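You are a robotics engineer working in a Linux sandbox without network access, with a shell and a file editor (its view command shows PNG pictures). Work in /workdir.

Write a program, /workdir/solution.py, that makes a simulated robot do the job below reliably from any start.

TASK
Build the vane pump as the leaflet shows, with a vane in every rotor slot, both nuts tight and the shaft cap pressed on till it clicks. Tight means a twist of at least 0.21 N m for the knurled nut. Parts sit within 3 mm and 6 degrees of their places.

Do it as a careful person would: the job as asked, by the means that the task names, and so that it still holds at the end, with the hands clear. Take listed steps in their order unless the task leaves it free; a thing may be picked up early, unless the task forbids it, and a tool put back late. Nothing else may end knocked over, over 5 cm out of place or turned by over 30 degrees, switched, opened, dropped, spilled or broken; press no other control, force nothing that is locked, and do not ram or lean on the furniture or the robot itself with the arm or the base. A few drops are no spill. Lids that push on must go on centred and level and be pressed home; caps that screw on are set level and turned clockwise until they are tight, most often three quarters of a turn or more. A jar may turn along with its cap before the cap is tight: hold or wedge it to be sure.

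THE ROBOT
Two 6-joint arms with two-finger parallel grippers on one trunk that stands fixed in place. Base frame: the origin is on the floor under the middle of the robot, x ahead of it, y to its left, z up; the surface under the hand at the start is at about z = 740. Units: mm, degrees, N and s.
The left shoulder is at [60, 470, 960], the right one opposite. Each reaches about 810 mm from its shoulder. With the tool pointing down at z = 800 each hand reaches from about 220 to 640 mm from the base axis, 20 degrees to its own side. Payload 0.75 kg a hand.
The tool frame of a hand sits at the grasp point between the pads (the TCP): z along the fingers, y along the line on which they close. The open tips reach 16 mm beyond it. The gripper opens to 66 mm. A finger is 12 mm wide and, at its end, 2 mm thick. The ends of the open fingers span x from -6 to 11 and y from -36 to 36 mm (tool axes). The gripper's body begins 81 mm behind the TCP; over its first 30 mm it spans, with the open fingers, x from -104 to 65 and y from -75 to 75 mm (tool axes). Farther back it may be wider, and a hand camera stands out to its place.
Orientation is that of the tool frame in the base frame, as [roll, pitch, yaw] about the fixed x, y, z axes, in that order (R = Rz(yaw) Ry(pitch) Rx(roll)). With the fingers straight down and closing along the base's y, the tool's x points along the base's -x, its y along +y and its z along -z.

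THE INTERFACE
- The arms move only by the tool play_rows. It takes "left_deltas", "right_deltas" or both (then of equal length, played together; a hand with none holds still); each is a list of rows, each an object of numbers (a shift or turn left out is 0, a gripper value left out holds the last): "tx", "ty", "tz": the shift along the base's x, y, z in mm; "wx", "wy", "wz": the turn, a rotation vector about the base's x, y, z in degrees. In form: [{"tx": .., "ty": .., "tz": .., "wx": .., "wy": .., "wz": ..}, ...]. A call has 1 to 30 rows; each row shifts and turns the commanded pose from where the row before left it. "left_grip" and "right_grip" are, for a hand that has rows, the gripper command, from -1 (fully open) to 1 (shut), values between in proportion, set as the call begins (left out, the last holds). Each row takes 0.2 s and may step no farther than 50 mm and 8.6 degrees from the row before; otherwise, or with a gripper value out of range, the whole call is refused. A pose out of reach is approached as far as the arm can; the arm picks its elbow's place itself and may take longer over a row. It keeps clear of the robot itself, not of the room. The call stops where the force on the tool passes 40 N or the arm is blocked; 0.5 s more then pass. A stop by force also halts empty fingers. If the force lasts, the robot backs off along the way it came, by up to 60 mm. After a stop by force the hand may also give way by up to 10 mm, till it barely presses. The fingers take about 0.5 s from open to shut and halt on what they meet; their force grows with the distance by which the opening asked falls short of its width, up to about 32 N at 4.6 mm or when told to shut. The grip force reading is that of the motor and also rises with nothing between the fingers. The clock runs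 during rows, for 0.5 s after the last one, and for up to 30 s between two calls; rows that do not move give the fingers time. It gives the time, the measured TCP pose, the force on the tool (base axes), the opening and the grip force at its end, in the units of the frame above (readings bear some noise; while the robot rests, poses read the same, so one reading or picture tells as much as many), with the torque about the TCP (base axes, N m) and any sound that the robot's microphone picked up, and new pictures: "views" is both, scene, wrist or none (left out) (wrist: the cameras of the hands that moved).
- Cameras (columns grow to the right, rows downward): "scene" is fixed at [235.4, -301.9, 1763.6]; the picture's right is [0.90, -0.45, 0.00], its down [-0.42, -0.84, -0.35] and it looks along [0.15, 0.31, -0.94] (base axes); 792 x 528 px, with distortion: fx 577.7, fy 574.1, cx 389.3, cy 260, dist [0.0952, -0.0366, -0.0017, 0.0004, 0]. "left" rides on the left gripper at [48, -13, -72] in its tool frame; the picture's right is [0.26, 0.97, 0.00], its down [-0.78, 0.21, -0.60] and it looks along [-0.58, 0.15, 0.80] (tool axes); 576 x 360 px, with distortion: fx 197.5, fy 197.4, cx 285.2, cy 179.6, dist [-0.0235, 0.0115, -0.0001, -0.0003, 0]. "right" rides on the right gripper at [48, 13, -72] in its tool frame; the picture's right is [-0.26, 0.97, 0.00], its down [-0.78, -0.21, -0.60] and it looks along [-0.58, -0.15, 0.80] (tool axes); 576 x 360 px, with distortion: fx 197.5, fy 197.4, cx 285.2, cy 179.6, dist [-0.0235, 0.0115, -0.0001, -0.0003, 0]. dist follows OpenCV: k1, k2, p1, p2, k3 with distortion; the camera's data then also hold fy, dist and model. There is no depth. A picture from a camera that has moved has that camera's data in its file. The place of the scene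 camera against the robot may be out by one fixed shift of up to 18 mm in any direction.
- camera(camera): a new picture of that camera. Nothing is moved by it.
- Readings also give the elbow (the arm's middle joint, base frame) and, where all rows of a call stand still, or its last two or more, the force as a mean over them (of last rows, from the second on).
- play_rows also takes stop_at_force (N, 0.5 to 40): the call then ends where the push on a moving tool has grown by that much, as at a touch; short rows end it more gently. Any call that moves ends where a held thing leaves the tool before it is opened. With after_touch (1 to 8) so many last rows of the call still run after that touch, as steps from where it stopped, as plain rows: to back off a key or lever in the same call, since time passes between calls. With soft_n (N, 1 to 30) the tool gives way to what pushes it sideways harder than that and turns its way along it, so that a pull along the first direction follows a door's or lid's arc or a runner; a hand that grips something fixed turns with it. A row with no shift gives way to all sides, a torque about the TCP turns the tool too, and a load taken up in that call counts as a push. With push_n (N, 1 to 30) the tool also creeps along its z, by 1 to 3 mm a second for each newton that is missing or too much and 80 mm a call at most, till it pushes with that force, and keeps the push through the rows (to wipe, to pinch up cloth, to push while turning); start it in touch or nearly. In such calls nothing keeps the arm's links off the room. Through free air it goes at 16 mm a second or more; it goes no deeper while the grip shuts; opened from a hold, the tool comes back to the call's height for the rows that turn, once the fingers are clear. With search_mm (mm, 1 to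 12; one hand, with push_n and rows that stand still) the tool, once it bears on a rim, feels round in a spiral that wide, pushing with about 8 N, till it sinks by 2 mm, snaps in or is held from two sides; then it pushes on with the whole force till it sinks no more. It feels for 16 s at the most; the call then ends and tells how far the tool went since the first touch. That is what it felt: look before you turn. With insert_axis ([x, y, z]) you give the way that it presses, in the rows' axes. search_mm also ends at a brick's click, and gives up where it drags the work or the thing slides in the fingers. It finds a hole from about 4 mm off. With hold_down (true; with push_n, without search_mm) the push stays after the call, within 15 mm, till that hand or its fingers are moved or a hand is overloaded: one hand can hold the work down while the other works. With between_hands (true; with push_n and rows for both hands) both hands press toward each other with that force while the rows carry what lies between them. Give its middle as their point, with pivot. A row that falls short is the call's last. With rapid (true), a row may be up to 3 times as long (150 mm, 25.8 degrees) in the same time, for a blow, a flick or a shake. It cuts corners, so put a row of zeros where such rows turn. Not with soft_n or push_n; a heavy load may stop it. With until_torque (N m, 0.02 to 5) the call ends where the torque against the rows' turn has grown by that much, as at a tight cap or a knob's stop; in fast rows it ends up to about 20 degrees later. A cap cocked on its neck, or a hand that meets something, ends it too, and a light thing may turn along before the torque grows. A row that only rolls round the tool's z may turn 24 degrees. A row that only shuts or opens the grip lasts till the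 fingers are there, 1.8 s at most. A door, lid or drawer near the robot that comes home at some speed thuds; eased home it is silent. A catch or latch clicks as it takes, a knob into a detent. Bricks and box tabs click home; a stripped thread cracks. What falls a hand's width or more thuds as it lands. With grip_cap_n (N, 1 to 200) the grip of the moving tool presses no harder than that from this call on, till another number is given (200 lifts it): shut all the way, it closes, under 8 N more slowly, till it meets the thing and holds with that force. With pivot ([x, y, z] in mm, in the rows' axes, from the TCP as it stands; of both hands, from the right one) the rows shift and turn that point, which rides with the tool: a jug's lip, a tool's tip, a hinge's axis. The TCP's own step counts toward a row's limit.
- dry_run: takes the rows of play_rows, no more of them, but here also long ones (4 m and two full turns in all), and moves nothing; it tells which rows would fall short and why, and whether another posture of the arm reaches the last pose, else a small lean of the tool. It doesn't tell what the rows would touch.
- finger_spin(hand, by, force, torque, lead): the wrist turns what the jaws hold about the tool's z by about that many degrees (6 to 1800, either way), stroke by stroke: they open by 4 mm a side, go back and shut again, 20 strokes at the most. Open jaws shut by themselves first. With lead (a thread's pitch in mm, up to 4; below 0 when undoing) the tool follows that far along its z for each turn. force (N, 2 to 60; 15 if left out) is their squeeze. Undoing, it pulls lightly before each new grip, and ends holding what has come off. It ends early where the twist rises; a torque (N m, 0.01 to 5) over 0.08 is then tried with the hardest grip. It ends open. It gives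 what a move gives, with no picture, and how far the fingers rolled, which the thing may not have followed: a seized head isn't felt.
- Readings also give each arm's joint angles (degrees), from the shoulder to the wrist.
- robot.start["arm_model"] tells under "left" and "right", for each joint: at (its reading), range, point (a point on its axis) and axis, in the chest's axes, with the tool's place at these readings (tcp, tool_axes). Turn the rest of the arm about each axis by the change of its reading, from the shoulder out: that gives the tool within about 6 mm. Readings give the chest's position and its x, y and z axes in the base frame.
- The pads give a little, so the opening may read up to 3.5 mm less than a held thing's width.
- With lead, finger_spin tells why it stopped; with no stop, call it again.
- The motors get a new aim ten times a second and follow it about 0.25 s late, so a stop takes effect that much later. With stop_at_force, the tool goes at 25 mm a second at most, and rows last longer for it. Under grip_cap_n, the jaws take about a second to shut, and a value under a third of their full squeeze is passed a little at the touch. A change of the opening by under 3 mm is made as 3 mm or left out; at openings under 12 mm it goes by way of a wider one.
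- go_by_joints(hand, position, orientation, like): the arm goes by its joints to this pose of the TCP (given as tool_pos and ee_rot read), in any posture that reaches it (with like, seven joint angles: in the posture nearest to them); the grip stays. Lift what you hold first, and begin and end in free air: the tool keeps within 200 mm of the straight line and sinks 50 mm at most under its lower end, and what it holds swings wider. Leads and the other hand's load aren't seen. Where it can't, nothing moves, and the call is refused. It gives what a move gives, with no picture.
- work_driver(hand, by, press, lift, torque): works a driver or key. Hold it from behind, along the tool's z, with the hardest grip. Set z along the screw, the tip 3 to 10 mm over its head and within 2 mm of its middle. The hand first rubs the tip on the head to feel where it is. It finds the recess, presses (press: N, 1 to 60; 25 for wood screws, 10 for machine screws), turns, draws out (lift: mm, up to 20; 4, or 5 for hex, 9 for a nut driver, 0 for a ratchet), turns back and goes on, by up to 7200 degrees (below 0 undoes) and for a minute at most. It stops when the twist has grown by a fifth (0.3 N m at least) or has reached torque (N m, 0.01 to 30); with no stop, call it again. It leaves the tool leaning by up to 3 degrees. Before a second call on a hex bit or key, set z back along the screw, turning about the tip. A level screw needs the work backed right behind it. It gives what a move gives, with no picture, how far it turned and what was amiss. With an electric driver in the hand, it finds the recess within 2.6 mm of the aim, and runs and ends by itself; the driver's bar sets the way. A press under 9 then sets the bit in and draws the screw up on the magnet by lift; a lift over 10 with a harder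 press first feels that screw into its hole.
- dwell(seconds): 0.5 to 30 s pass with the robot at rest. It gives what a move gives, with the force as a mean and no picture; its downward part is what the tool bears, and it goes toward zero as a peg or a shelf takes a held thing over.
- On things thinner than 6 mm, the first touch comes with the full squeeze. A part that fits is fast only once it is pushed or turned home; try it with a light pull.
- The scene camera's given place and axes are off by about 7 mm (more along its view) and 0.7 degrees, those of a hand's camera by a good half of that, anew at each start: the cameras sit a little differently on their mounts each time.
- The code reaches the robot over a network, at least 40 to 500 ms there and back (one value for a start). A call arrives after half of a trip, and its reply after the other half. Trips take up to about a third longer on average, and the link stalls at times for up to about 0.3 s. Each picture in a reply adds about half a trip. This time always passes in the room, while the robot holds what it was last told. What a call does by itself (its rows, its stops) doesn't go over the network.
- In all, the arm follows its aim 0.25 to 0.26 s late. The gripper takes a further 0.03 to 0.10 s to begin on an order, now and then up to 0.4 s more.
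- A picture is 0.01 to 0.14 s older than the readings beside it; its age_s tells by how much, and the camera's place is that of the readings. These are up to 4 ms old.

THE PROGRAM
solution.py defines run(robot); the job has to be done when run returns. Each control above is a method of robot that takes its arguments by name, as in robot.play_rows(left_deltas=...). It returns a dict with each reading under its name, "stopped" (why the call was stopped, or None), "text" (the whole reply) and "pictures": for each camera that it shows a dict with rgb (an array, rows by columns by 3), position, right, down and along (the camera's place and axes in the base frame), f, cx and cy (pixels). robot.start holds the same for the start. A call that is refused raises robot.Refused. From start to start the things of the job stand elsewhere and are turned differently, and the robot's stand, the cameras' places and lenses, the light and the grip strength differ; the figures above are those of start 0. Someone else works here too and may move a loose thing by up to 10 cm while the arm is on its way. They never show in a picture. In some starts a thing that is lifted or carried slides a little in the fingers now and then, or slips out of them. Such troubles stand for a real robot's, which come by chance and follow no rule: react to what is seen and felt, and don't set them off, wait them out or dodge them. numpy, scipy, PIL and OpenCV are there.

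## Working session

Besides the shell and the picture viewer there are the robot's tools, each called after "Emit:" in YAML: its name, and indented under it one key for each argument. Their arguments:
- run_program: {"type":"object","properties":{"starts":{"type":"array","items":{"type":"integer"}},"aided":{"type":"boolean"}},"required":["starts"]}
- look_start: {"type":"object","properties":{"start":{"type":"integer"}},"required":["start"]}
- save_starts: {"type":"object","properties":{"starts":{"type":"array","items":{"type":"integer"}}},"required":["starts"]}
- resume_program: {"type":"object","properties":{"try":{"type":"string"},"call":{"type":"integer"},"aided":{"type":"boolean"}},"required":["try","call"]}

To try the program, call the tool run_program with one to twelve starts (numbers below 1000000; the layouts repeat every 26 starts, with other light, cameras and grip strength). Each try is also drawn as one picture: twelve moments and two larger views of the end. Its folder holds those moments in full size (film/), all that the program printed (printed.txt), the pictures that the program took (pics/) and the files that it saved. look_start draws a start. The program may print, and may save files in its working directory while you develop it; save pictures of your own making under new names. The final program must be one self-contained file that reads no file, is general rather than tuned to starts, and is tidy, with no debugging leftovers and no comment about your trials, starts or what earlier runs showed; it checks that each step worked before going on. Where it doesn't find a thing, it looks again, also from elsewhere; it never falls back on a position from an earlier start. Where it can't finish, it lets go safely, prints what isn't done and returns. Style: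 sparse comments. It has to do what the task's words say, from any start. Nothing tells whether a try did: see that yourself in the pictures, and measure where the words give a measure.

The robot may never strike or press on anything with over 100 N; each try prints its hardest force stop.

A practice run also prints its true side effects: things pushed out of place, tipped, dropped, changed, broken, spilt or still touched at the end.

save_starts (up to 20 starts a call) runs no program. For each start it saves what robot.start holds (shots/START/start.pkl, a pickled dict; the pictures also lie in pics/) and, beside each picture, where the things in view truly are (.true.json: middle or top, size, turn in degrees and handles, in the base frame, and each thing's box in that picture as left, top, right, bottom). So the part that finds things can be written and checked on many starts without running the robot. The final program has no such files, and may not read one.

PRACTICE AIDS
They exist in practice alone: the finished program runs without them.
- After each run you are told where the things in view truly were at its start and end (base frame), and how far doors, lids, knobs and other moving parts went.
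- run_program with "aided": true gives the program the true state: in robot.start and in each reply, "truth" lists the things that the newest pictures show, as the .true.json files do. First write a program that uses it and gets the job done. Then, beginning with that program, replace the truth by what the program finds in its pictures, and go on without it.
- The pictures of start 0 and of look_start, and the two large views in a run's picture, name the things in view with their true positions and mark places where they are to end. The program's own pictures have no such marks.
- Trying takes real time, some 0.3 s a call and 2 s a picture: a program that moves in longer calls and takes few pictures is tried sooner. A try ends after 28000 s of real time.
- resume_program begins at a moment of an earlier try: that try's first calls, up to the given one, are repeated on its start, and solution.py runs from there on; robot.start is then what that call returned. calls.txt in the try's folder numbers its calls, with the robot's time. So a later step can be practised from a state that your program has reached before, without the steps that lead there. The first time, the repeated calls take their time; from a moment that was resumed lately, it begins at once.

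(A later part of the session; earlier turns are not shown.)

```bash
cd /workdir; cat src/f_world.py src/g_arm.py
```

```text
# ---------------------------------------------------------------- what is known, and how well

STATES = 204
FLOOR = np.diag([0.1, 0.1, 0.1, 0.15, 0.15, 0.15]) ** 2
JOINT_ERROR = np.array([0.8, 1.0, 1.0, 2.0, 2.0, 2.5])
JOINT_PLAY = np.array([0.25, 0.35, 0.35, 0.7, 0.7, 0.7])


class Node:
    """A pose under a parent; its error has six entries in the world's covariance."""

    def __init__(self, world, parent=None, M=np.eye(4), sigma=np.zeros(6)):
        self.world, self.index = world, world.claim(self)
        self.put(parent, M, sigma)

    def put(self, parent, M, sigma):
        self.parent, self.M = parent, M
        self.world.P[self.index] = self.world.P[:, self.index] = 0
        self.doubt(sigma)

    def doubt(self, sigma):
        sigma = np.asarray(sigma, float)
        self.world.P[self.index, self.index] += sigma if sigma.ndim == 2 else np.diag(sigma ** 2)

    def pose(self):
        return self.parent.pose() @ self.M if self.parent else self.M

    def slope(self):
        J = self.parent.slope() if self.parent else np.zeros((6, STATES))
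        J[:, self.index] += adjoint(self.pose())
        return J

    def correct(self, dx):
        self.M = self.M @ nudge(dx[self.index])


class Hand:
    """A tool frame: the joints as read, plus a lasting error and a play that changes as they move."""

    def __init__(self, world, name):
        self.world, self.name, self.parent = world, name, None
        self.index, self.play_index = world.claim(self), world.claim()
        self.q, self.offset, self.play = None, np.zeros(6), np.zeros(6)
        self.opening = OPEN
        world.P[self.index, self.index] = np.diag(JOINT_ERROR ** 2)
        world.P[self.play_index, self.play_index] = np.diag(JOINT_PLAY ** 2)
        self.camera = Node(world, self, CAMERA[name], (2.5, 3.2, 5.5, 0.35, 0.35, 0.35))

    def read(self, q, opening):
        if self.q is not None:
            step = np.abs(q - self.q)
            self.forget(np.where(step > 0.05, step, 0).clip(0, 1.5) / 40 + norm(step) / 70)
        self.q, self.opening = q, opening

    def forget(self, amount):
        keep, P, i = np.exp(-amount * np.ones(6)), self.world.P, self.play_index
        self.play *= keep
        P[i] *= keep[:, None]
        P[:, i] *= keep
        P[i, i] += np.diag(JOINT_PLAY ** 2 * (1 - keep ** 2))

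    def loosen(self):
        self.world.P[self.play_index, self.play_index] += np.diag(1.5 * JOINT_PLAY) ** 2

    def unlearn(self):
        self.world.P[self.index, self.index] += np.diag(JOINT_ERROR) ** 2

    def error(self):
        return self.offset + self.play

    def joints(self):
        return self.q + self.error()

    def pose(self):
        return forward(self.name, self.joints())

    def slope(self):
        J = np.zeros((6, STATES))
        J[:, self.index] = J[:, self.play_index] = jacobian(self.name, self.joints(), np.zeros(3))
        return J

    def correct(self, dx):
        self.offset += dx[self.index]
        self.play += dx[self.play_index]

    def shape(self):
        return hand_shape(round(self.opening))


class Thing(Node):
    def __init__(self, world, kind):
        super().__init__(world)
        self.kind, self.known, self.seen, self.fell = kind, False, False, False
        self.score = self.size = 0.0
        world.things.append(self)

    def put(self, parent, M, sigma):
        super().put(parent, M, sigma)
        self.known = self.seen = True

    def root(self):
        return self.parent.root() if isinstance(self.parent, Thing) else self

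    def middle(self):
        return xf(self.pose(), self.kind.middle)

    def oriented(self):
        """Whether a turn about the vertical shows on it."""
        return bool(self.kind.period) or abs(self.pose()[2, 2]) < 0.7

    def unsettle(self, across, height, tilt, yaw):
        self.doubt(lying_doubt(self.pose(), across, height, tilt, yaw * self.oriented()))

    def solids(self, M=np.eye(4)):
        M = M @ self.pose()
        return [s.at(M) for s in self.kind.shape.solids]


class World:
    """Poses of hands, cameras and things, kept in one Kalman filter that is fed with edges."""

    def __init__(self):
        self.P, self.nodes, self.used, self.things = np.zeros((STATES, STATES)), [], 0, []
        self.hands = {name: Hand(self, name) for name in SIDES}
        self.scene = Node(self)

    def claim(self, node=None):
        self.nodes += [node] if node else []
        self.used += 6
        return slice(self.used - 6, self.used)

    def known(self):
        return [t for t in self.things if t.known]

    def correct(self, dx):
        for node in self.nodes:
            node.correct(dx)

    def relative(self, camera, node):
        """The node's pose in the camera's frame, and its slope by the state in the node's own axes."""
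        pose = node.pose()
        return inv(camera.pose()) @ pose, adjoint(inv(pose)) @ (node.slope() - camera.slope())

    def screens(self, camera):
        """Solids in the camera's frame, by their owner."""
        back = inv(camera.pose())
        out = {t: t.solids(back) for t in self.known()}
        for hand in self.hands.values():
            solids, M = hand.shape().solids, back @ hand.pose()
            out[hand] = [s.at(M, 0.9) for s in solids[:4]] if camera.parent is hand else [s.at(M, 1.5) for s in solids]
        return out

    def solids_but(self, camera, *kinds):
        return [s for owner, solids in self.screens(camera).items() if getattr(owner, 'kind', None) not in kinds for s in solids]

    def sights(self, view, camera, things):
        screens, back = self.screens(camera), inv(camera.pose())
        out = {}
        for t in things:
            M = back @ t.pose()
            if view.shows(xf(M, t.kind.shape.skin[::3])).any():
                sight = Sight.of(view, t.kind.shape, M, [s for o, solids in screens.items() if o is not t for s in solids])
                if len(sight.P) >= 4:
                    out[t] = sight
        return out

    def absorb(self, camera, lead, M, sights):
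        """Takes in the edges of the sights, starting with lead at pose M in the camera."""
        now, A = self.relative(camera, lead)
        total = self.P @ A.T @ np.linalg.solve(A @ self.P @ A.T + FLOOR * 0.1, local_delta(now, M))
        self.correct(total)
        sights = sights()
        if not sights:
            self.correct(-total)
            return sights
        for spread in (1.6, 1.3, 1.0, 1.0):
            rows, pulls = [], []
            for node, sight in sights.items():
                M, A = self.relative(camera, node)
                H, g = sight.terms(M, spread)
                soften = np.linalg.inv(np.eye(6) + H @ FLOOR)
                rows.append((A, soften @ H @ A))
                pulls.append(soften @ g)
            A, HA = (np.vstack(part) for part in zip(*rows))
            gain = np.linalg.solve(np.eye(len(A)) + A @ self.P @ HA.T, A @ self.P).T
            dx = gain @ (np.concatenate(pulls) + HA @ total) - total
            self.correct(dx)
            total += dx
        self.P -= gain @ HA @ self.P
        self.P = (self.P + self.P.T) / 2
        return sights

    def match(self, view, camera, group):
        """Where a view has a group of things that lie firmly together: (the first one's pose, score), or None."""
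        sights, lead = self.sights(view, camera, group), group[0]
        if sum(s.size for s in sights.values()) < 7:
            return None
        M, A = self.relative(camera, lead)
        inner = {t: inv(lead.pose()) @ t.pose() for t in sights}
        whole = Sight(view, np.vstack([xf(inner[t], s.P) for t, s in sights.items()]),
                      np.vstack([s.D @ inner[t][:3, :3].T for t, s in sights.items()]),
                      np.concatenate([s.weight for s in sights.values()]))
        return whole.search(M, A @ self.P @ A.T + FLOOR)

    def accept(self, view, camera, group, M):
        for t, sight in self.absorb(camera, group[0], M, lambda: self.sights(view, camera, group)).items():
            score = sight.score(self.relative(camera, t)[0])
            t.score = (t.score * t.size + score * sight.size) / (t.size + sight.size)
            t.size += sight.size

    def observe(self, view, camera, group, least, *wideners):
        """Fits a group to a view. If it fits poorly, each widener makes room for a fit that has to be clearly better."""
        found = self.match(view, camera, group)
        for widen in wideners:
            if found and found[1] < least + 0.15:
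                before = self.P.copy()
                widen()
                wider = self.match(view, camera, group)
                if wider and wider[1] > max(found[1], least + 0.03) + 0.12:
                    found = wider
                else:
                    self.P[:] = before
        if found and found[1] > least:
            self.accept(view, camera, group, found[0])
        return bool(found) and found[1] > least

    def group(self, lead):
        return [lead] + [t for t in self.known() if t is not lead and t.root() is lead]

    def calibrate(self, picture, hand):
        """Finds where a hand's camera sits from the outline of its fingers."""
        view, shape = View(picture, (62, 110)), hand_shape(round(hand.opening, 1))
        view.faint = 5.0
        M, A = self.relative(hand.camera, hand)
        keep = view.shows(xf(M, shape.P))
        sight = Sight(view, shape.P[keep], shape.D[keep], np.ones(keep.sum()))
        cov = A @ self.P @ A.T
        wide = min(max(2 * sight.blur(M, cov), 2), 14)
        poses = [sight.settle(M, M, cov, np.geomspace(spread, 1.2, 14)) for spread in (wide, wide / 2)]
        M = max(poses + [sight.search(M, cov)[0]], key=sight.score)
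        if sight.score(M) < 0.68:
            return False
        self.absorb(hand.camera, hand, M, lambda: {hand: sight})
        return True

    def candidates(self, view, camera, kind, rest, area, count):
        """Poses, turned about the vertical from rest, where the picture has the kind's colour: (value, pose)."""
        spots, skin = xf(rest, kind.spots), xf(rest, kind.shape.skin)
        level = spots[:, 2].min() if kind is LEAFLET else spots[:, 2].mean()
        spots = spots[np.abs(spots[:, 2] - level) < 30, :2]
        step = float(np.clip(kind.radius / 14, 1.5, 5))
        pad = norm(skin[:, :2], axis=1).max() + 14
        x, y = np.meshgrid(np.arange(area[0] - pad, area[1] + pad, step), np.arange(area[2] - pad, area[3] + pad, step))
        points, eye = np.stack([x, y, 0 * x + level], -1), camera.pose()[:3, 3]
        C = xf(inv(camera.pose()), points)
        like = np.where(view.shows(C), view.sample(view.likeness(kind.colour), C), 0.25).astype(np.float32)
        lit = like > 0.3
        behind = C[lit] * (eye[2] - TABLE) / (eye[2] - level)
        like[lit] *= 1 - 0.6 * hidden(self.solids_but(camera, BOARD, TRAY), np.zeros(3), behind)
        like = cv2.GaussianBlur(like, (0, 0), 1.0)
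        ground = view.ground_edges(xf(inv(camera.pose()), points)) if kind is BRONZE else None
        rim = np.array([(skin[np.argmax(skin @ d)] + 11 * d)[:2] for d in FACES[:16]])
        if kind is LEAFLET:
            rim = np.r_[spots - (22, 0), [(4, -222), (4, 222)] * 2]
        period = kind.period if tilt_of(rest) < 10 or tilt_of(rest) > 170 else 360
        yaws = np.arange(-30, 31, 5) if kind is LEAFLET else np.arange(0, period, 10 if kind.radius > 80 else 15) - 180
        best, best_yaw, n = np.full(like.shape, -1, np.float32), np.zeros(like.shape), int(pad / step) + 4
        for yaw in yaws if len(yaws) else [0]:
            kernel = np.zeros((2 * n + 1,) * 2, np.float32)
            for P, weight in ((spots, 1), (rim, -0.7)):
                u, v = (P @ rz(yaw)[:2, :2].T / step + n + 0.5).astype(int).T
                np.add.at(kernel, (v, u), weight / len(P))
            value = cv2.filter2D(like, -1, kernel)
            if kind is BRONZE:
                value = 0.4 * value + outline_match(ground, xf(flat(yaw=yaw), kind.shape.P), kind.shape.D @ rz(yaw).T, step, n)
            best_yaw[value > best] = yaw
            best = np.maximum(best, value)
        inside = (x > area[0]) & (x < area[1]) & (y > area[2]) & (y < area[3])
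        v, u = np.nonzero((best >= cv2.dilate(best, np.ones((9, 9)))) & inside & (best > 0.16))
        return [(best[v[i], u[i]], flat(x[v[i], u[i]], y[v[i], u[i]], 0, best_yaw[v[i], u[i]]) @ rest)
                for i in np.argsort(-best[v, u])[:count]]

    def find(self, view, camera, kind, rests, area, lean, likely, count=6):
        """Looks for a thing within area: a list of (score, pose, the level pose that it was sought from), the best first.

        rests are the ways it may lie, lean is the spread of its height and tilt, likely tells where it can be."""
        back, eye = inv(camera.pose()), camera.pose()[:3, 3]
        screens, found = self.solids_but(camera, BOARD), []
        for rest in rests:
            places = [(value, pose) for value, pose in self.candidates(view, camera, kind, rest, area, count) if likely(pose)]
            if kind in PLATES:
                places += [(value, pose @ flat(yaw=yaw)) for value, pose in places[:2] for yaw in (45, 90, 135)]
            for value, pose in places:
                ray = (pose[:3, 3] - eye) / (pose[2, 3] - eye[2])
                J = adjoint(frame(-pose[:3, 3])) @ camera.slope()
                unsure = np.diag(J @ self.P @ J.T)
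                cov = np.diag([3.5, 3.5, 0, lean[1], lean[1], 6 if kind.period or abs(rest[2, 2]) < 0.7 else 0]) ** 2
                cov[:3, :3] += np.outer(ray, ray) * (lean[0] ** 2 + unsure[2])
                cov[3:5, 3:5] += np.diag(unsure[3:5])
                back_turn = adjoint(frame(R=pose[:3, :3].T))
                cov, M = back_turn @ cov @ back_turn.T, back @ pose
                sight = Sight.of(view, kind.shape, M, screens, 160)
                if len(sight.P) < 6:
                    continue
                prior, M = M, sight.search(M, cov)[0]
                sight = Sight.of(view, kind.shape, M, screens)
                if len(sight.P) < 6:
                    continue
                M = sight.settle(M, prior, cov, (1.5, 1.2, 1.0))
                share = min(sight.size / max(Sight.of(view, kind.shape, M, (), 100).size, 1) * 1.4, 1)
                score = sight.score(M) * np.sqrt(colour_score(view, kind, M, screens) * share * min(value + 0.45, 1))
                found.append((score, camera.pose() @ M, pose))
        return sorted(found, key=lambda f: -f[0])

    def enter(self, view, camera, thing, found, lean):
        """Enters a thing where find saw it."""
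        _, pose, level = found
        spin = heading((pose[:3, :3] @ level[:3, :3].T)[:, 0])
        level = frame((*pose[:2, 3], level[2, 3]), rz(spin) @ level[:3, :3])
        thing.put(None, level, np.zeros(6))
        thing.unsettle(30, *lean, 15)
        self.accept(view, camera, [thing], inv(camera.pose()) @ pose)


def colour_score(view, kind, M, screens):
    C = xf(M, kind.spots)
    C = C[view.shows(C) & ~hidden(screens, np.zeros(3), C)]
    return view.sample(view.likeness(kind.colour), C).mean() if len(C) >= 0.25 * len(kind.spots) else 0.0


def fit_shots(kind, pose, shots):
    """Fits a thing, from about pose, to shots (view, the room's pose in its camera, screens): evidence, score, pose."""
    about = adjoint(frame(kind.middle))
    cov, slack = (about @ np.diag([mm] * 3 + [deg] * 3) ** 2 @ about.T for mm, deg in ((9, 14), (1.3, 1)))
    marks = []
    for view, back, screens in shots * 2:
        sight = Sight.of(view, kind.shape, back @ pose, screens)
        if len(sight.P) < 6:
            return 0.0, 0.0, pose
        M, score = sight.search(back @ pose, cov)
        pose, cov = inv(back) @ M, np.linalg.inv(np.linalg.inv(cov) + 0.5 * sight.terms(M, 1.0)[0]) + slack
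        marks.append((score * min(colour_score(view, kind, M, screens) + 0.4, 1), sight.size))
    scores, sizes = np.array(marks[len(shots):]).T
    return (scores - 0.4) @ sizes, scores.min(), pose


def outline_match(field, P, D, step, n):
    """How well the top edges of the samples P, D lie on a field of edge directions, for each shift."""
    top = P[:, 2] > P[:, 2].max() - 1
    kernel = np.zeros((2 * n + 1, 2 * n + 1, 2), np.float32)
    (u, v), (dx, dy) = (P[top, :2] / step + n + 0.5).astype(int).T, D[top, :2].T
    np.add.at(kernel, (v, u), np.c_[dy * dy - dx * dx, -2 * dx * dy] / top.sum())
    return 2 * sum(cv2.filter2D(field[..., k], -1, kernel[..., k]) for k in (0, 1))


def lying_doubt(pose, across, height, tilt, yaw):
    """Covariance in a pose's own axes from spreads in the room's axes."""
    A = adjoint(frame(R=pose[:3, :3].T))
    return A @ np.diag([across, across, height, tilt, tilt, yaw]) ** 2 @ A.T


# ---------------------------------------------------------------- moving a soft arm

ROW_KEYS = ('tx', 'ty', 'tz', 'wx', 'wy', 'wz')
JOINT_PACE = np.array([3.6, 3.6, 4.5, 7.5, 6.5, 7.5])
GIVE = np.array([0.0, 0.22, 0.25, 2.0, 1.0, 0.0])


class Trouble(Exception):
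    """A step did not work out."""


class Lost(Trouble):
    """A thing cannot be found."""


class Arm:
    """Aims each joint beyond its goal by its droop and its friction band, both learnt as it moves."""

    def __init__(self, cell, name):
        self.cell, self.name, self.hand = cell, name, cell.world.hands[name]
        self.command = self.aim = None
        self.load, self.hold, self.weight, self.asked, self.phase = None, None, 0.0, OPEN, 0.0
        self.lag = np.array([[0, -1.1, -0.43, 0, 0, 0], [0.08, 0.92, 0.45, 0.2, 0.2, 0.2], [0, 3.6, 0, 0, 0, 0]]).T
        self.lag_cov = np.array([np.diag(d) ** 2 for d in [(0.03, 0.03, 0), (0.3, 0.12, 1), (0.2, 0.1, 0)] + [(0.06, 0.06, 0)] * 3])

    def pose(self):
        return self.hand.pose()

    def take(self, reply):
        R = Rotation.from_euler('xyz', reply[self.name + '_ee_rot'], degrees=True).as_matrix()
        self.reading = frame(reply[self.name + '_tool_pos'], R)
        q = inverse(self.name, self.reading)
        if np.isnan(q).any():
            q = np.array(reply[self.name + '_joint angles'], float)[[0, 1, 3, 4, 5, 6]]
        self.hand.read(q, reply[self.name + '_opening'])

    def jump(self, goal):
        """Goes to a pose by the robot's own planner, which also makes the commanded pose known."""
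        q = inverse(self.name, goal)
        euler = Rotation.from_matrix(goal[:3, :3]).as_euler('xyz', degrees=True)
        reply = self.cell.take(self.cell.robot.go_by_joints(
            hand=self.name, position=goal[:3, 3].tolist(), orientation=euler.tolist(), like=np.insert(q, 2, 0).tolist()))
        self.command, self.aim = (self.reading, self.hand.q) if reply['stopped'] else (goal, q)

    def settle(self, *aims):
        """Makes the commanded pose known again; a stop, or a row that falls short, leaves it elsewhere than asked."""
        for aim in (*aims, self.hand.q + self.droop(self.hand.q), self.hand.q):
            try:
                return self.jump(forward(self.name, aim))
            except self.cell.robot.Refused:
                self.command, self.aim = self.reading, self.hand.q

    def stretch(self, q):
        return jacobian(self.name, q, xf(forward(self.name, q), (0, 0, -150)))[2, 1] / DEG / 1000 + 0.49

    def droop(self, q, push=0.0):
        """Aim minus angle at which the joints rest while the tool presses down with push."""
        levers = jacobian(self.name, q, xf(forward(self.name, q), PINCH))[2] / DEG / 1000
        return self.lag[:, 0] + self.lag[:, 2] * self.stretch(q) + GIVE * levers * (0.6 * self.weight - push)

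    def burden(self, q):
        return burden(self.name, forward(self.name, q), self.weight)

    def paced(self, path):
        """The path with more steps where the shoulder bears much."""
        out, at = [], self.hand.joints()
        for q in path:
            n = int((self.burden(q) > HEAVY) * max((at[1] - q[1]) / 0.2, (q[1] - at[1]) / 0.7)) + 1
            out += [at + (q - at) * (k + 1) / n for k in range(n)]
            at = q
        return np.array(out)

    def play(self, aims, **options):
        rows, at = [], self.command
        for aim in aims:
            goal = forward(self.name, aim)
            d = delta(at, goal)
            n = int(max(norm(d[:3]) / 49, norm(d[3:]) / 8.5)) + 1
            rows += [dict(zip(ROW_KEYS, (d / n).tolist()))] * n
            at = goal
        for i in range(0, len(rows), 30):
            reply = self.cell.take(self.cell.robot.play_rows(**{self.name + '_deltas': rows[i:i + 30]}, **options))
            if reply['stopped'] or 'out of reach' in reply['text']:
                self.settle()
                return reply
        self.command, self.aim = at, aims[-1]
        return reply

    def follow(self, path, free=True, push=0.0, wait=0, **options):
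        """Moves through true joint angles after wait rows; a move that meets nothing (free) teaches the lag."""
        start, band = self.hand.q, self.lag[:, 1]
        rest = start + self.droop(start, push)
        at, aim, way, run, aims = start, np.clip(self.aim, rest - band, rest + band), np.zeros(6), np.zeros(6), []
        for q in self.paced(path) - self.hand.error():
            moves = np.abs(q - at) > 0.03
            run = np.where(moves, np.abs(q - at) + run * (np.sign(q - at) == way), run)
            way = np.where(moves, np.sign(q - at), way)
            if not aims and np.abs(rest + way * band - aim)[moves].max(initial=0) > 0.3:
                aims.append(np.where(moves, rest + 0.8 * way * band, aim))
            aim, at = np.where(moves, q + self.droop(q, push) + way * band, aim), np.where(moves, q, at)
            aims.append(aim)
        reply = self.play([np.clip(self.aim, rest - band, rest + band)] * wait + aims, **options)
        miss = at - self.hand.q
        self.lag_cov[1:3, 0, 0] += 0.0004 + (0.002 * norm((at - start)[:3])) ** 2
        way[1] *= way[1] > 0 or self.burden(at) < HEAVY
        if free and not reply['stopped'] and np.abs(miss).max() < 1.3:
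            for j in np.flatnonzero((run * way ** 2 > 0.8) | ((self.hand.q - start) * way > 0.25)):
                H, P = np.array([1, way[j], self.stretch(at)]), self.lag_cov[j]
                gain = P @ H / (H @ P @ H + (0.12, 0.13, 0.22, 0.22, 0.22, 0.25)[j] ** 2)
                self.lag[j] += gain * miss[j]
                P -= np.outer(gain, H @ P)
            self.lag[:, 1] = self.lag[:, 1].clip(0, (0.5, 1.8, 0.9, 0.6, 0.6, 0.6))
        return reply

    def straight(self, goal, step=20.0):
        """Joint angles along the straight way to goal, or None where the arm can't follow it."""
        start = self.pose()
        d = delta(start, goal)
        n = int(max(norm(d[:3]) / step, norm(d[3:]) / 5)) + 1
        poses = np.array([moved(start, d * k / n) for k in range(n + 1)])
        path = inverse(self.name, poses)
        for k in np.flatnonzero(burden(self.name, poses[1:], self.weight) > STALL):
            if path[k + 1, 1] < path[k, 1]:
                path[k + 1] = by_elbow(self.name, poses[k + 1], path[k, 1])
        with np.errstate(invalid='ignore'):
            fine = (path[1:] > LOWEST - (0, 0, 9, 3, 4, 3)).all() and (path[1:] < HIGHEST + 2).all()
        return path[1:] if fine and np.abs(np.diff(path, axis=0)).max() < 40 else None

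    def line(self, goal, step=20.0, free=True, **options):
        path = self.straight(goal, step)
        if path is None:
            raise Trouble(f'the {self.name} hand cannot reach where it has to go')
        return self.follow(path, free, **options)

    def trim(self, goal, point=PINCH, across=0.6, height=1.5, tries=3, free=True):
        """Brings a point of the tool to where goal has it, with the lighter joints as far as they will do."""
        for _ in range(tries):
            pose, q = self.pose(), self.hand.joints()
            d = np.r_[xf(goal, point) - xf(pose, point), delta(pose, goal)[3:]]
            if norm(d[:2]) < across and abs(d[2]) < height and norm(d[3:]) < 1.5:
                return
            J = jacobian(self.name, q, xf(pose, point))
            weights = np.array([8, 8, 4 * across / height, 1, 1, 1])
            stalled = self.burden(q) > STALL and inverse(self.name, goal)[1] < q[1]
            for joints in ([3, 4, 5], [2, 3, 4, 5], [0, 2, 3, 4, 5]):
                dq = np.zeros(6)
                A = J[:, joints] * weights[:, None]
                dq[joints] = np.linalg.solve(A.T @ A + np.eye(len(joints)) * 0.3, A.T @ (d * weights))
                left = d - J @ dq
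                if (norm(left[:2]) < 0.5 * across and abs(left[2]) < 0.8 * height and norm(left[3:]) < 1.3
                        or stalled and 0 in joints):
                    self.follow([q + dq], free)
                    break
            else:
                self.line(goal, 6, free)

    def sway(self, start, goal, point, radius, twist=0.0, pace=0.7, push=0.0):
        """Creeps from start to goal while the light joints take a point of the tool round in small circles."""
        d = delta(start, goal)
        n = int(np.clip(norm(d[:3]) / pace, 5, 20))
        path = inverse(self.name, np.array([moved(start, d * min(k / n, 1)) for k in range(1, n + 2)]))
        if np.isnan(path).any():
            raise Trouble(f'the {self.name} hand cannot reach where it has to go')
        light, weights = [0, 3, 4, 5], np.array([1, 1, 0.1, 0.5, 0.5, 1.5])
        J = jacobian(self.name, path[0], xf(start, point))[:, light] * weights[:, None]
        self.phase += 2.4
        for k, a in enumerate(self.phase + 1.25 * np.arange(n)):
            want = np.array([radius * np.cos(a), radius * np.sin(a), 0, 0, 0, twist * np.sin(0.6 * a)]) * weights
            path[k, light] += np.linalg.solve(J.T @ J + 0.05 * np.eye(4), J.T @ want)
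        return self.follow(path, False, push)

    def relax(self):
        """Sets each aim where its joint neither pushes nor pulls."""
        return self.play([self.hand.q + self.droop(self.hand.q)])

    def fingers(self, opening):
        """The option that sends the fingers to an opening as a move begins."""
        self.asked = opening
        return {self.name + '_grip': float(np.clip(1 - opening / 33, -1, 1))}

    def grip(self, opening, rows=3):
        self.play([self.aim] * rows, **self.fingers(opening))
        return self.hand.opening

    def spans(self, width):
        return -3.8 < self.hand.opening - width < 2.5

    def take_up(self, thing, hold):
        """Notes that the shut fingers have squared the thing up and carry it."""
        M = inv(self.pose()) @ thing.pose()
        y = M[1, :3]
        if hold.curved:
            face = np.r_[y[:2] / norm(y[:2]), 0]
        else:
            face = np.eye(3)[np.argmax(np.abs(y))] * np.sign(y[np.argmax(np.abs(y))])
        M = frame(PINCH, turn(np.cross(M[:3, :3] @ face, (0, 1, 0)) / DEG)) @ frame(-PINCH) @ M
        M[1, 3] -= xf(M, (hold.x * np.sign(xf(inv(M), PINCH)[0]) * hold.suits(UPRIGHT), 0, 0))[1]
        thing.put(self.hand, M, pinch_doubt(M, 1.0, 2.5))
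        self.load, self.hold, self.weight = thing, hold, thing.kind.weight
        self.lag_cov[1:3, 0, 0] += (0.06 * self.weight) ** 2

    def drop(self):
        self.lag_cov[1:3, 0, 0] += (0.06 * self.weight) ** 2
        self.load, self.weight = None, 0.0


def pinch_doubt(M, slide, pivot):
    """Covariance of a thing, at M in the tool, that may slide and pivot between the pads."""
    A = adjoint(inv(M) @ frame(PINCH))
    return A @ np.diag([slide, 0.3 * slide, slide, 0.35 * pivot, pivot, 0.35 * pivot]) ** 2 @ A.T
```

```bash
cd /workdir; cat src/k_build.py; cat my/x4.py my/hooks.py my/sum.sh my/lg.sh; cat /tmp/w/ed.py
```

```text
# ---------------------------------------------------------------- the pump, step by step

SWEEP = np.arange(0, 360, 10)
STROKES = range(-150, -20, 20)
NUT_SEAT, CAP_SEAT, PITCH, SLIP = 51.0, 62.0, 1.25, 840


class Builder(Fitter):
    def __init__(self, robot):
        super().__init__(robot)
        self.slots, self.slipped = None, collections.Counter()
        self.seats = {thing: Seat(self.base, flat(*at), entries, end) for thing, at, entries, end in (
            (self.pins[0], (*DOWELS[0], -12), (12,), 3),
            (self.pins[1], (*DOWELS[1], -12), (12,), 3),
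            (self.bronze, (0, 0, 0), (61, 44), 0),
            (self.shaft, (0, 0, -22), (30, 17, 13), 4),
            (self.rotor, (0, 0, 8), (64, 22), 0),
            (self.ring, (0, 0, 8), (53, 36, 22), 0),
            (self.steel, (0, 0, 30), (42, 31, 14), 0),
            (self.cover, (0, 0, 38), (34, 23, 6), 0),
            (self.nuts[0], (*STUDS[0], STUD_TOP - 2), (2,), -1),
            (self.nuts[1], (*STUDS[1], STUD_TOP - 2), (2,), -1),
            (self.cap, (0, 0, CAP_SEAT), (10,), 4))}

    def clear_away(self, thing):
        """Moves a loose part that would be out of reach behind the built-up pump."""
        stack = Body([(Shape().block(48, 29, 15, 0, 70), self.base.pose())])
        if thing.known and min(self.pick_costs(arm, thing, thing.pose(), hold, stack).min() + hold.price
                               for arm in self.arms.values() for hold in thing.kind.holds if hold.suits(UPRIGHT)) > 3:
            self.lay_handy(thing, self.seats[thing], self.places(thing, self.seats[thing]), True)

    def fit_part(self, thing):
        self.fit(thing, self.seats[thing])

    def fit_pin(self, pin):
        """A pin that no hand can take to the far hole changes hands in the near one."""
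        if pin is self.pins[0] and pin.parent is self.tray and self.plan(pin, self.seats[pin]).cost > EASY:
            self.fit(pin, self.seats[self.pins[1]])
        self.fit_part(pin)

    def stroke(self, thing, axis, grips, angles, arms=None):
        """The easiest turn of a thing by the first of angles that suits: cost, arm, first grip, angle.

        grips are tool poses on the axis, by azimuth and tilt."""
        width, best = thing.kind.holds[0].width, (np.inf, None, None, 0)
        for arm in arms or self.arms.values():
            cost = pose_costs(arm.name, axis @ grips, 35 * UP, 0, self.room(thing), width + 14, width) + grips[..., 2, 0].clip(0)
            roll = inverse(arm.name, axis @ grips)[..., [3, 5]]
            for k, angle in enumerate(angles):
                steps = [int(np.sign(angle)) * n for n in range(int(abs(angle) / 10 + 0.9) + 1)]
                total = np.max([np.roll(cost, -n, 0) for n in steps], 0) + 0.15 * k
                jumps = np.nan_to_num(np.abs(np.diff([np.roll(roll, -n, 0) for n in steps], axis=0))).max((0, -1), initial=0)
                total += np.where(jumps < 45, (jumps / 45) ** 2, np.inf)
                i = np.unravel_index(total.argmin(), total.shape)
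                best = min(best, (total[i], arm, grips[i], angle), key=lambda b: b[0])
        return best

    def wind(self, arm, axis, start, angle, free=False, step=8.0, **options):
        """Takes the tool from the pose start round a vertical axis."""
        n = int(abs(angle) / step) + 1
        path = inverse(arm.name, np.array([axis @ flat(yaw=angle * k / n) @ inv(axis) @ start for k in range(1, n + 1)]))
        if np.isnan(path).any():
            raise Trouble(f'the {arm.name} hand cannot make the turn')
        return arm.follow(path, free, **options)

    def take_hold(self, thing, axis, grip, angle, arm, width):
        """Brings the open fingers round a thing that is to be turned, and returns the hands that watch."""
        self.travel(arm, raised(axis.pose() @ grip, 26))
        eyes = self.watch(arm, xf(axis.pose() @ grip, PINCH), [axis.pose() @ flat(yaw=angle * k) @ grip for k in (0.5, 0, 1)])
        self.look([arm], self.base)
        arm.line(axis.pose() @ grip, 7, wait=2, **arm.fingers(width + 14))
        self.look([arm], self.base)
        arm.trim(axis.pose() @ grip, across=1.3, height=2)
        return eyes

    def rotor_yaw(self):
        return wrap(yaw_of(self.rotor.M), 60)

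    def turn_rotor(self, yaw):
        """Turns the rotor, by the top of its shaft, to a yaw within the play that both have."""
        axis, width, way = Seat(self.base, flat()), SHAFT.holds[0].width, np.sign(yaw - self.rotor_yaw())
        _, arm, grip, angle = self.stroke(self.shaft, axis.pose(), pinches(SWEEP, 60), [20 * way])
        if not arm:
            raise Trouble('no hand can turn the shaft')
        eyes = self.take_hold(self.shaft, axis, grip, angle, arm, width)
        arm.grip(0, 4)
        for _ in range(5 * arm.spans(width)):
            self.wind(arm, axis.pose(), arm.pose(), np.clip(yaw - self.rotor_yaw() + 2 * way, -7, 7))
            self.rotor.doubt((0.1, 0.1, 0, 0, 0, 4))
            self.look(eyes, self.base)
            log('   rotor %.1f' % self.rotor_yaw(), '%.2f' % self.rotor.score, true_of('slotted rotor', self.rotor.middle()))
            if (yaw - self.rotor_yaw()) * way < 1.5:
                self.wind(arm, axis.pose(), arm.pose(), -2.5 * way)
                break
        self.release(arm, width + 12)
        arm.line(raised(arm.pose(), 30), 8)

    def slot(self, k, yaw=0.0):
        """The seat of a vane, which may enter leaning so that the fingers miss the shaft and the studs."""
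        R = rz(60 * k + yaw)
        roomy = abs(wrap(yaw_of(self.rotor.M) + 60 * k, 180)) < 30
        ways = [(abs(side) / 15 + out / 35 + abs(spin) / 15 + 0.3 * (end > 13), R @ (side, out, spin), end)
                for side, out, spin in grid((0, 6, -6), (0, 7, 14, 21)[:3 + roomy], (0, 4, -4))
                for end in (13, 17.5) if end > 13 or not side and out < 8 * roomy + 1]
        return Seat(self.rotor, frame(R @ (16.6 if roomy else 16.1, 0, 0), R), (22,), 13, R @ (0.25, 0, 0), ways=ways)

    def share_slots(self):
        """Gives each vane the slot that it is most easily taken to."""
        costs = np.zeros((6, 6))
        for k in range(6):
            places = self.places(self.vanes[0], self.slot(k))
            costs[:, k] = [min(self.plan(vane, self.slot(k), places).cost, 4) for vane in self.vanes]
        log(costs.round(1))
        self.slots = dict(zip(self.vanes, linear_sum_assignment(costs)[1]))

    def handiest_yaw(self, vane):
        """The rotor's yaw at which the vane's slot is easiest to get at; None if the present one will do."""
        @functools.cache
        def cost(yaw):
            seat = self.slot(self.slots[vane], 0 if yaw is None else yaw - self.rotor_yaw())
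            return min(c.min() + hold.price for (_, hold), c in self.places(vane, seat).items()) + 0.6 * (yaw is not None)

        return min((None, 0, 7, -7), key=cost) if cost(None) > 2 else None

    def fit_vane(self, vane):
        if not self.slots:
            self.share_slots()
        yaw = self.handiest_yaw(vane)
        if yaw is not None:
            self.turn_rotor(yaw)
        self.fit(vane, self.slot(self.slots[vane]))

    def square_rotor(self, rotor):
        for _ in range(2):
            rotor.doubt((0.1, 0.1, 0, 0, 0, 2))
            self.look_at(rotor.middle(), 120, self.base)
            log('   rotor %.1f' % self.rotor_yaw(), true_of('slotted rotor', self.rotor.middle()))
            if abs(self.rotor_yaw()) < 3.5:
                return
            self.turn_rotor(0)

    def start_nut(self, nut):
        """Sets a nut on the tip of its stud and gives it the first turn."""
        arm, seat = self.fetch(nut, self.seats[nut])
        _, _, grip, angle = self.stroke(nut, seat.pose(), np.array([[flat(yaw=a) @ inv(nut.M)] for a in SWEEP]), STROKES, [arm])
        if angle:
            seat = seat.turned(grip @ nut.M)
        eyes = self.line_up(arm, seat, [seat.pose() @ flat(yaw=angle * k) @ inv(nut.M) for k in (0.5, 1)])
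        self.lower(seat, eyes)
        self.wind(arm, seat.pose(), self.above(arm, seat, 0), angle, push=2)
        self.let_go(seat, eyes)

    def tighten(self, nut):
        """Runs a nut down its stud, stroke by stroke, until it is so tight that the fingers keep slipping on it."""
        axis, hold = Seat(self.base, flat(*nut.M[:2, 3])), NUT.holds[0]
        _, arm, grip, widest = self.stroke(nut, axis.pose(NUT_SEAT), pinches(SWEEP, hold.height + 0.5), STROKES)
        if not arm:
            raise Trouble('no hand can turn the nut')
        log('stroke', arm.name, widest)
        eyes = self.take_hold(nut, axis, raised(grip, nut.M[2, 3]), widest, arm, hold.width)
        easy, lead = [0.5] * 3, np.zeros(3)
        for k in range(int(3500 / -widest) + 14):
            angle, pivot = max(widest, -70) if self.slipped[nut] else widest, shifted(axis.pose(), lead)
            reply = self.wind(arm, pivot, raised(pivot, nut.M[2, 3]) @ grip, angle, push=2.0 * (nut.M[2, 3] > STUD_TOP - 3),
                              wait=3, **arm.fingers(0))
            if not arm.spans(hold.width):
                raise Trouble('the fingers have lost the nut')
            # On a tight nut the wrist bears more twist and trails its aim.
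            short = delta(axis.pose() @ flat(yaw=angle) @ grip, arm.pose())[5]
            effort = short / 1.6 + reply[arm.name + '_moment'][2] / 0.2
            nut.M[2, 3] = max(nut.M[2, 3] + PITCH * angle / 360, NUT_SEAT)
            if nut.M[2, 3] > NUT_SEAT + 1.5:
                easy.append(effort)
            elif nut.M[2, 3] == NUT_SEAT or effort > np.median(easy) + 0.8:
                self.slipped[nut] -= angle
            log('   NUT', k, 'z %.1f' % nut.M[2, 3], 'o %.1f' % arm.hand.opening, 'short %.1f' % short, 'effort %.1f' % effort, self.slipped[nut], S(lead), S(reply[arm.name + '_force'], 0), true_of('knurled nut', nut.middle()))
            if self.slipped[nut] >= SLIP:
                break
            self.wind(arm, pivot, raised(pivot, nut.M[2, 3]) @ flat(yaw=angle) @ grip, -angle, wait=3,
                      **arm.fingers(hold.width + 14))
            miss = xf(arm.pose(), PINCH) - xf(axis.pose(nut.M[2, 3]) @ grip, PINCH)
            lead = np.clip(lead - 0.5 * miss, -5, 5)
            if k % 4 == 1:
                self.gauge(nut, eyes)
        self.release(arm, hold.width + 14)
        arm.line(raised(arm.pose(), 40), 8)
        self.gauge(nut, eyes)
        if self.slipped[nut] < SLIP or nut.score < 0.35:
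            raise Trouble('the nut is not tight')

    def gauge(self, nut, eyes):
        """Sees how far down its stud a nut is."""
        nut.doubt((0.1, 0.1, 0.9, 0.2, 0.2, 0))
        self.look(eyes, self.base)
        log('      seen %.1f' % nut.M[2, 3], '%.2f' % nut.score, true_of('knurled nut', nut.middle()))
        if nut.M[2, 3] > NUT_SEAT + 2:
            self.slipped[nut] = 0

    def fit_nut(self, nut):
        if nut.parent is not self.base or nut in self.begun:
            self.start_nut(nut)
        self.tighten(nut)

    def fit_cap(self, cap):
        """Sets the cap on the shaft and presses it down till it clicks."""
        if self.clicked and cap.parent is self.base and self.seats[cap].holds(cap):
            return
        arm, seat = self.fetch(cap, self.seats[cap])
        eyes = self.line_up(arm, seat)
        self.clicked = False
        self.lower(seat, eyes)
        for push in (5, 9, 13, 17, 22, 27):
            if not self.clicked:
                self.see_load(eyes, self.base, jolt=3)
                log('   CAP', push, S(seat.offset(cap)))
                arm.line(self.above(arm, seat, 0), 2, free=False, push=push)
        self.let_go(seat, eyes)
        if not self.clicked:
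            raise Trouble('the cap has not clicked')

    def steps(self):
        """The leaflet's steps: what each is called, what does it, and its part."""
        return ([(f'fitting dowel pin {k + 1}', self.fit_pin, pin) for k, pin in enumerate(self.pins)]
                + [(f'fitting the {t.kind.name}', self.fit_part, t) for t in (self.bronze, self.shaft, self.rotor, self.ring)]
                + [(f'fitting vane {k + 1}', self.fit_vane, vane) for k, vane in enumerate(self.vanes)]
                + [('squaring the rotor', self.square_rotor, self.rotor)]
                + [(f'fitting the {t.kind.name}', self.fit_part, t) for t in (self.steel, self.cover)]
                + [(f'tightening nut {k + 1}', self.fit_nut, nut) for k, nut in enumerate(self.nuts)]
                + [('pressing the cap on', self.fit_cap, self.cap)])

    def do(self, name, step, thing):
        for attempt in range(6):
            try:
                if attempt:
                    self.recover(thing)
                return step(thing)
            except Lost:
                raise
            except (Trouble, self.robot.Refused) as trouble:
                print(f'{name}: {trouble}')
        raise Trouble(f'{name}: given up')

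    def prepare(self):
        self.survey()
        for thing in (*self.nuts, self.cap, self.cover):
            self.do(f'moving the {thing.kind.name}', self.clear_away, thing)

    def withdraw(self):
        for arm in self.arms.values():
            try:
                self.free_hand(arm)
                self.go_home(arm)
            except (Trouble, self.robot.Refused) as trouble:
                print(trouble)


def run(robot):
    builder = Builder(robot)
    steps = builder.steps()
    try:
        builder.prepare()
        while steps:
            builder.do(*steps[0])
            steps.pop(0)
    except (Trouble, robot.Refused) as trouble:
        print(trouble)
    builder.withdraw()
    print('Not done: ' + ', '.join(name for name, _, _ in steps) if steps else 'The pump is built.')
def todo(c,names=None,first=0):
    for i,(name,step,thing) in enumerate(c.steps()):
        if i>=first and (names is None or i in names):
            try: c.do(name,step,thing)
            except Exception:
                log('FAILED',name,traceback.format_exc());mark(c,'s%02d'%i);return
            mark(c,'s%02d'%i)
PLAN={}
def run(robot):
    c=Builder(Spy(robot))
    try:
        c.prepare();mark(c,'survey');todo(c,PLAN.get(START));c.withdraw()
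    except Exception: log(traceback.format_exc())
    mark(c,'end')
# dev instrumentation, appended after the sources
exec(open('/workdir/my/tools.py').read())
import traceback,copy
LOG=open('log.txt','w',buffering=1)
def S(v,n=1): return '['+' '.join(('%.*f'%(n,x)).replace('-0.0','0').replace('.0','') if n==1 else '%.*f'%(n,x) for x in v)+']'
def log(*a): print('%6.1f'%NOW[0],*a,file=LOG)
NOW=[0.];CALLS=[0];LOOKS=[0];TRUTH=[None];MOVES=[];T0=time.process_time()
class Spy:
    def __init__(s,robot): s._r=robot;s.start=robot.start;s.Refused=robot.Refused
    def __getattr__(s,name):
        f=getattr(s._r,name)
        def call(**k):
            r=f(**k);CALLS[0]+=1;NOW[0]=r.get('time',NOW[0])
            if r.get('truth'): TRUTH[0]=r['truth']
            if r.get('stopped'): log('STOPPED',name,r['stopped'])
            for l in r.get('text','').split('\n'):
                if l.strip() and not l.startswith(('time:','left_','right_','chest ','truth','picture')) and 'allow a turn' not in l: log('TEXT',l[:260])
            return r
        return call
_follow=Arm.follow
def follow(s,path,free=True,push=0.0,**o):
    o['push']=push
    q0=s.hand.q.copy();a0=s.aim.copy();err=s.hand.error().copy();lag=s.lag.copy();r=_follow(s,path,free,**o)
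    goal=forward(s.name,np.array(path[-1]));d=delta(goal,forward(s.name,s.hand.q+err))
    MOVES.append((s.name,free,s.weight,q0,a0,np.array(path)-err,s.aim.copy(),s.hand.q.copy(),lag,r['stopped']))
    log(' mv',s.name[0],len(path),('' if free else 'c')+(' p%g'%o['push'] if o.get('push') else ''),S(goal[:3,3],0),'miss',S(d[:3]),'%.1f'%norm(d[3:]),'Fz %.0f'%r[s.name+'_force'][2])
    return r
Arm.follow=follow
_grip=Arm.grip
def grip(s,w,*a,**k):
    p=s.pose();r=_grip(s,w,*a,**k);log(' grip',s.name[0],w,'->',r,S(delta(p,s.pose())[:3]));return r
Arm.grip=grip
_snap=Cell.snap
def snap(c,*arms):
    r=_snap(c,*arms);c._pics=r;return r
Cell.snap=snap
def nm(t): return t.kind.name.split()[-1 if t.kind in (PIN,BASE,RING) else 0][:6]
def draw(c,arm,name,text=''):
    v=c.views[arm];w=c.world;cam=arm.hand.camera
    S=w.sights(v,cam,[t for t in w.known() if t is not c.leaflet])
    im=overlay(v,[si.project(w.relative(cam,t)[0])[0] for t,si in S.items()],size=1152,centre=v.size/2,half=288,dot=3,gamma=.75)[216:936]
    cv2.putText(im,name+' '+text,(4,20),0,.7,(0,0,0),4);cv2.putText(im,name+' '+text,(4,20),0,.7,(255,255,255),1)
    os.makedirs('ov',exist_ok=True);cv2.imwrite(f'ov/{name}.jpg',im[:,:,::-1],[1,88])
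def state(c):
    r,v,p=c.robot,c.views,getattr(c,'_pics',None);c.robot,c.views,c._pics=None,{},None
    try: return dumps(c)
    finally: c.robot,c.views,c._pics=r,v,p
import io
class _P(pickle.Pickler):
    def persistent_id(s,o):
        if isinstance(o,Kind): return 'K'+o.name
        if isinstance(o,Hold): return [('H',k.name,k.holds.index(o)) for k in globals().values() if isinstance(k,Kind) and o in k.holds][0]
        if isinstance(o,type) and o.__name__ in globals() and globals()[o.__name__] is o and o.__name__ not in ('Rotation',): return 'C'+o.__name__
    def reducer_override(s,o):
        if type(o).__name__ in globals() and globals()[type(o).__name__] is type(o) and not isinstance(o,(type,Kind)) and hasattr(o,'__dict__'): return (object.__new__,(type(o),),o.__dict__)
        return NotImplemented
class _U(pickle.Unpickler):
    def persistent_load(s,i):
        if i[0]=='H': return s.persistent_load('K'+i[1]).holds[i[2]]
        return globals()[i[1:]] if i[0]=='C' else [k for k in globals().values() if isinstance(k,Kind) and k.name==i[1:]][0]
def dumps(o):
    f=io.BytesIO();_P(f).dump(o);return f.getvalue()
def loads(b): return _U(io.BytesIO(b)).load()
_fit=Cell.fit_view
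def fit_view(c,arm,*a,**k):
    if not getattr(c,'_fresh',0): return _fit(c,arm,*a,**k)
    p=arm.pose();r=_fit(c,arm,*a,**k)
    c._note.append(f'{arm.name[0]}{S(delta(p,arm.pose())[:3])}');return r
Cell.fit_view=fit_view
_look=Cell.look
def look(c,arms,*focus,**k):
    LOOKS[0]+=1;n=LOOKS[0];c._note=[];c._fresh=0;st=state(c);c._fresh=1;t0=time.process_time()
    seen=_look(c,arms,*focus,**k);c._fresh=0
    os.makedirs('st',exist_ok=True)
    pickle.dump((st,{a.name:({**p,'rgb':cv2.imencode('.png',p['rgb'])[1]},a.hand.q,a.hand.opening) for a,p in c._pics.items()},TRUTH[0],[c.world.things.index(t) for t in focus]),open(f'st/{n:03d}.pkl','wb'))
    show=list(dict.fromkeys([t.root() for t in focus]+list(focus)+[a.load for a in c.arms.values() if a.load]))
    log('look',n,' '.join(c._note),' '.join('%s:%.2f/%d'%(nm(t),t.score,t.size) for t in show),*['held %s t%.1f inB %s'%(S(a.load.M[:3,3]),tilt_of(a.load.pose()),S(local_delta(c.base.pose(),a.load.pose())[[0,1,2,5]])) for a in c.arms.values() if a.load])
    for a in arms: draw(c,a,f'{n:03d}{a.name[0]}')
    return seen
Cell.look=look
def mark(c,name):
    os.makedirs('ck',exist_ok=True);pickle.dump((state(c),CALLS[0],LOOKS[0]),open(f'ck/{name}.pkl','wb'));log('=== checkpoint',name,'call',CALLS[0],'cpu %.0f'%(time.process_time()-T0))
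    pickle.dump(MOVES,open('moves.pkl','wb'))
def restore(path,robot):
    st,CALLS[0],LOOKS[0]=pickle.load(open(path,'rb'));c=loads(st);c.robot=robot;return c
def true_of(name,near):
    name={'vane':'pump vane','rotor':'slotted rotor','shaft':'pump shaft','nut':'knurled nut','cap':'shaft cap','cover':'pump cover','bronze plate':'bronze wear plate','steel plate':'steel port plate'}.get(name,name)
    T=[t for t in TRUTH[0] or [] if t['name']==name]
    if not T: return '-'
    t=min(T,key=lambda t:norm(np.array(t['centre'])-near));return 'TRUE %s yaw %d tilt %d'%(S(t['centre'],0),t['yaw'],t['tilt'])
START=int(os.getcwd().split('start')[-1]) if 'start' in os.getcwd() else -1

def print(*a,**k):
    import builtins
    if START<0 or 'file' in k: return builtins.print(*a,**k)
    log('PRINT',*a)
#!/bin/bash
# sum.sh run [start]: the events of a dev run
for d in /workdir/runs/$1_start${2:-*}; do echo "## ${d##*/}"; grep -h "PRINT\|FAILED\|STOPPED\|heard\|checkpoint\|Error" $d/log.txt | sed 's/=== checkpoint //; s/ call [0-9]* cpu [0-9]*//; s/ \+/ /g; s/Traceback.*//; s/PRINT [^:]*: the/!/; s/STOPPED play_rows stopped in row [0-9]* /STOP/; s/; the commanded.*//; s/(the re.*//;s/TEXT //' | cut -c1-${W:-90} | head -${N:-45} | tr '\n' ';' | sed 's/\.[0-9] / /g; s/; /;/g'; echo; done
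#!/bin/bash
# lg.sh rundir t0 t1 [grep -v pattern]
awk -v a=$2 -v b=$3 '$1+0>=a && $1+0<=b' /workdir/runs/$1/log.txt | grep -v "${4:-^$}" | cut -c1-${W:-150} | sed 's/  */ /g'
import os;os.chdir('/workdir')
def sub(p,a,b,n=1):
    p='src/'+[f for f in os.listdir('src') if f.startswith(p+'_')][0] if len(p)==1 else p
    s=open(p).read();assert s.count(a)>=1,(p,a);open(p,'w').write(s.replace(a,b,n))
def between(p,a,b,new):
    p='src/'+[f for f in os.listdir('src') if f.startswith(p+'_')][0] if len(p)==1 else p
    s=open(p).read();i=s.index(a);j=s.index(b,i) if b else len(s);open(p,'w').write(s[:i]+new+s[j:])
```

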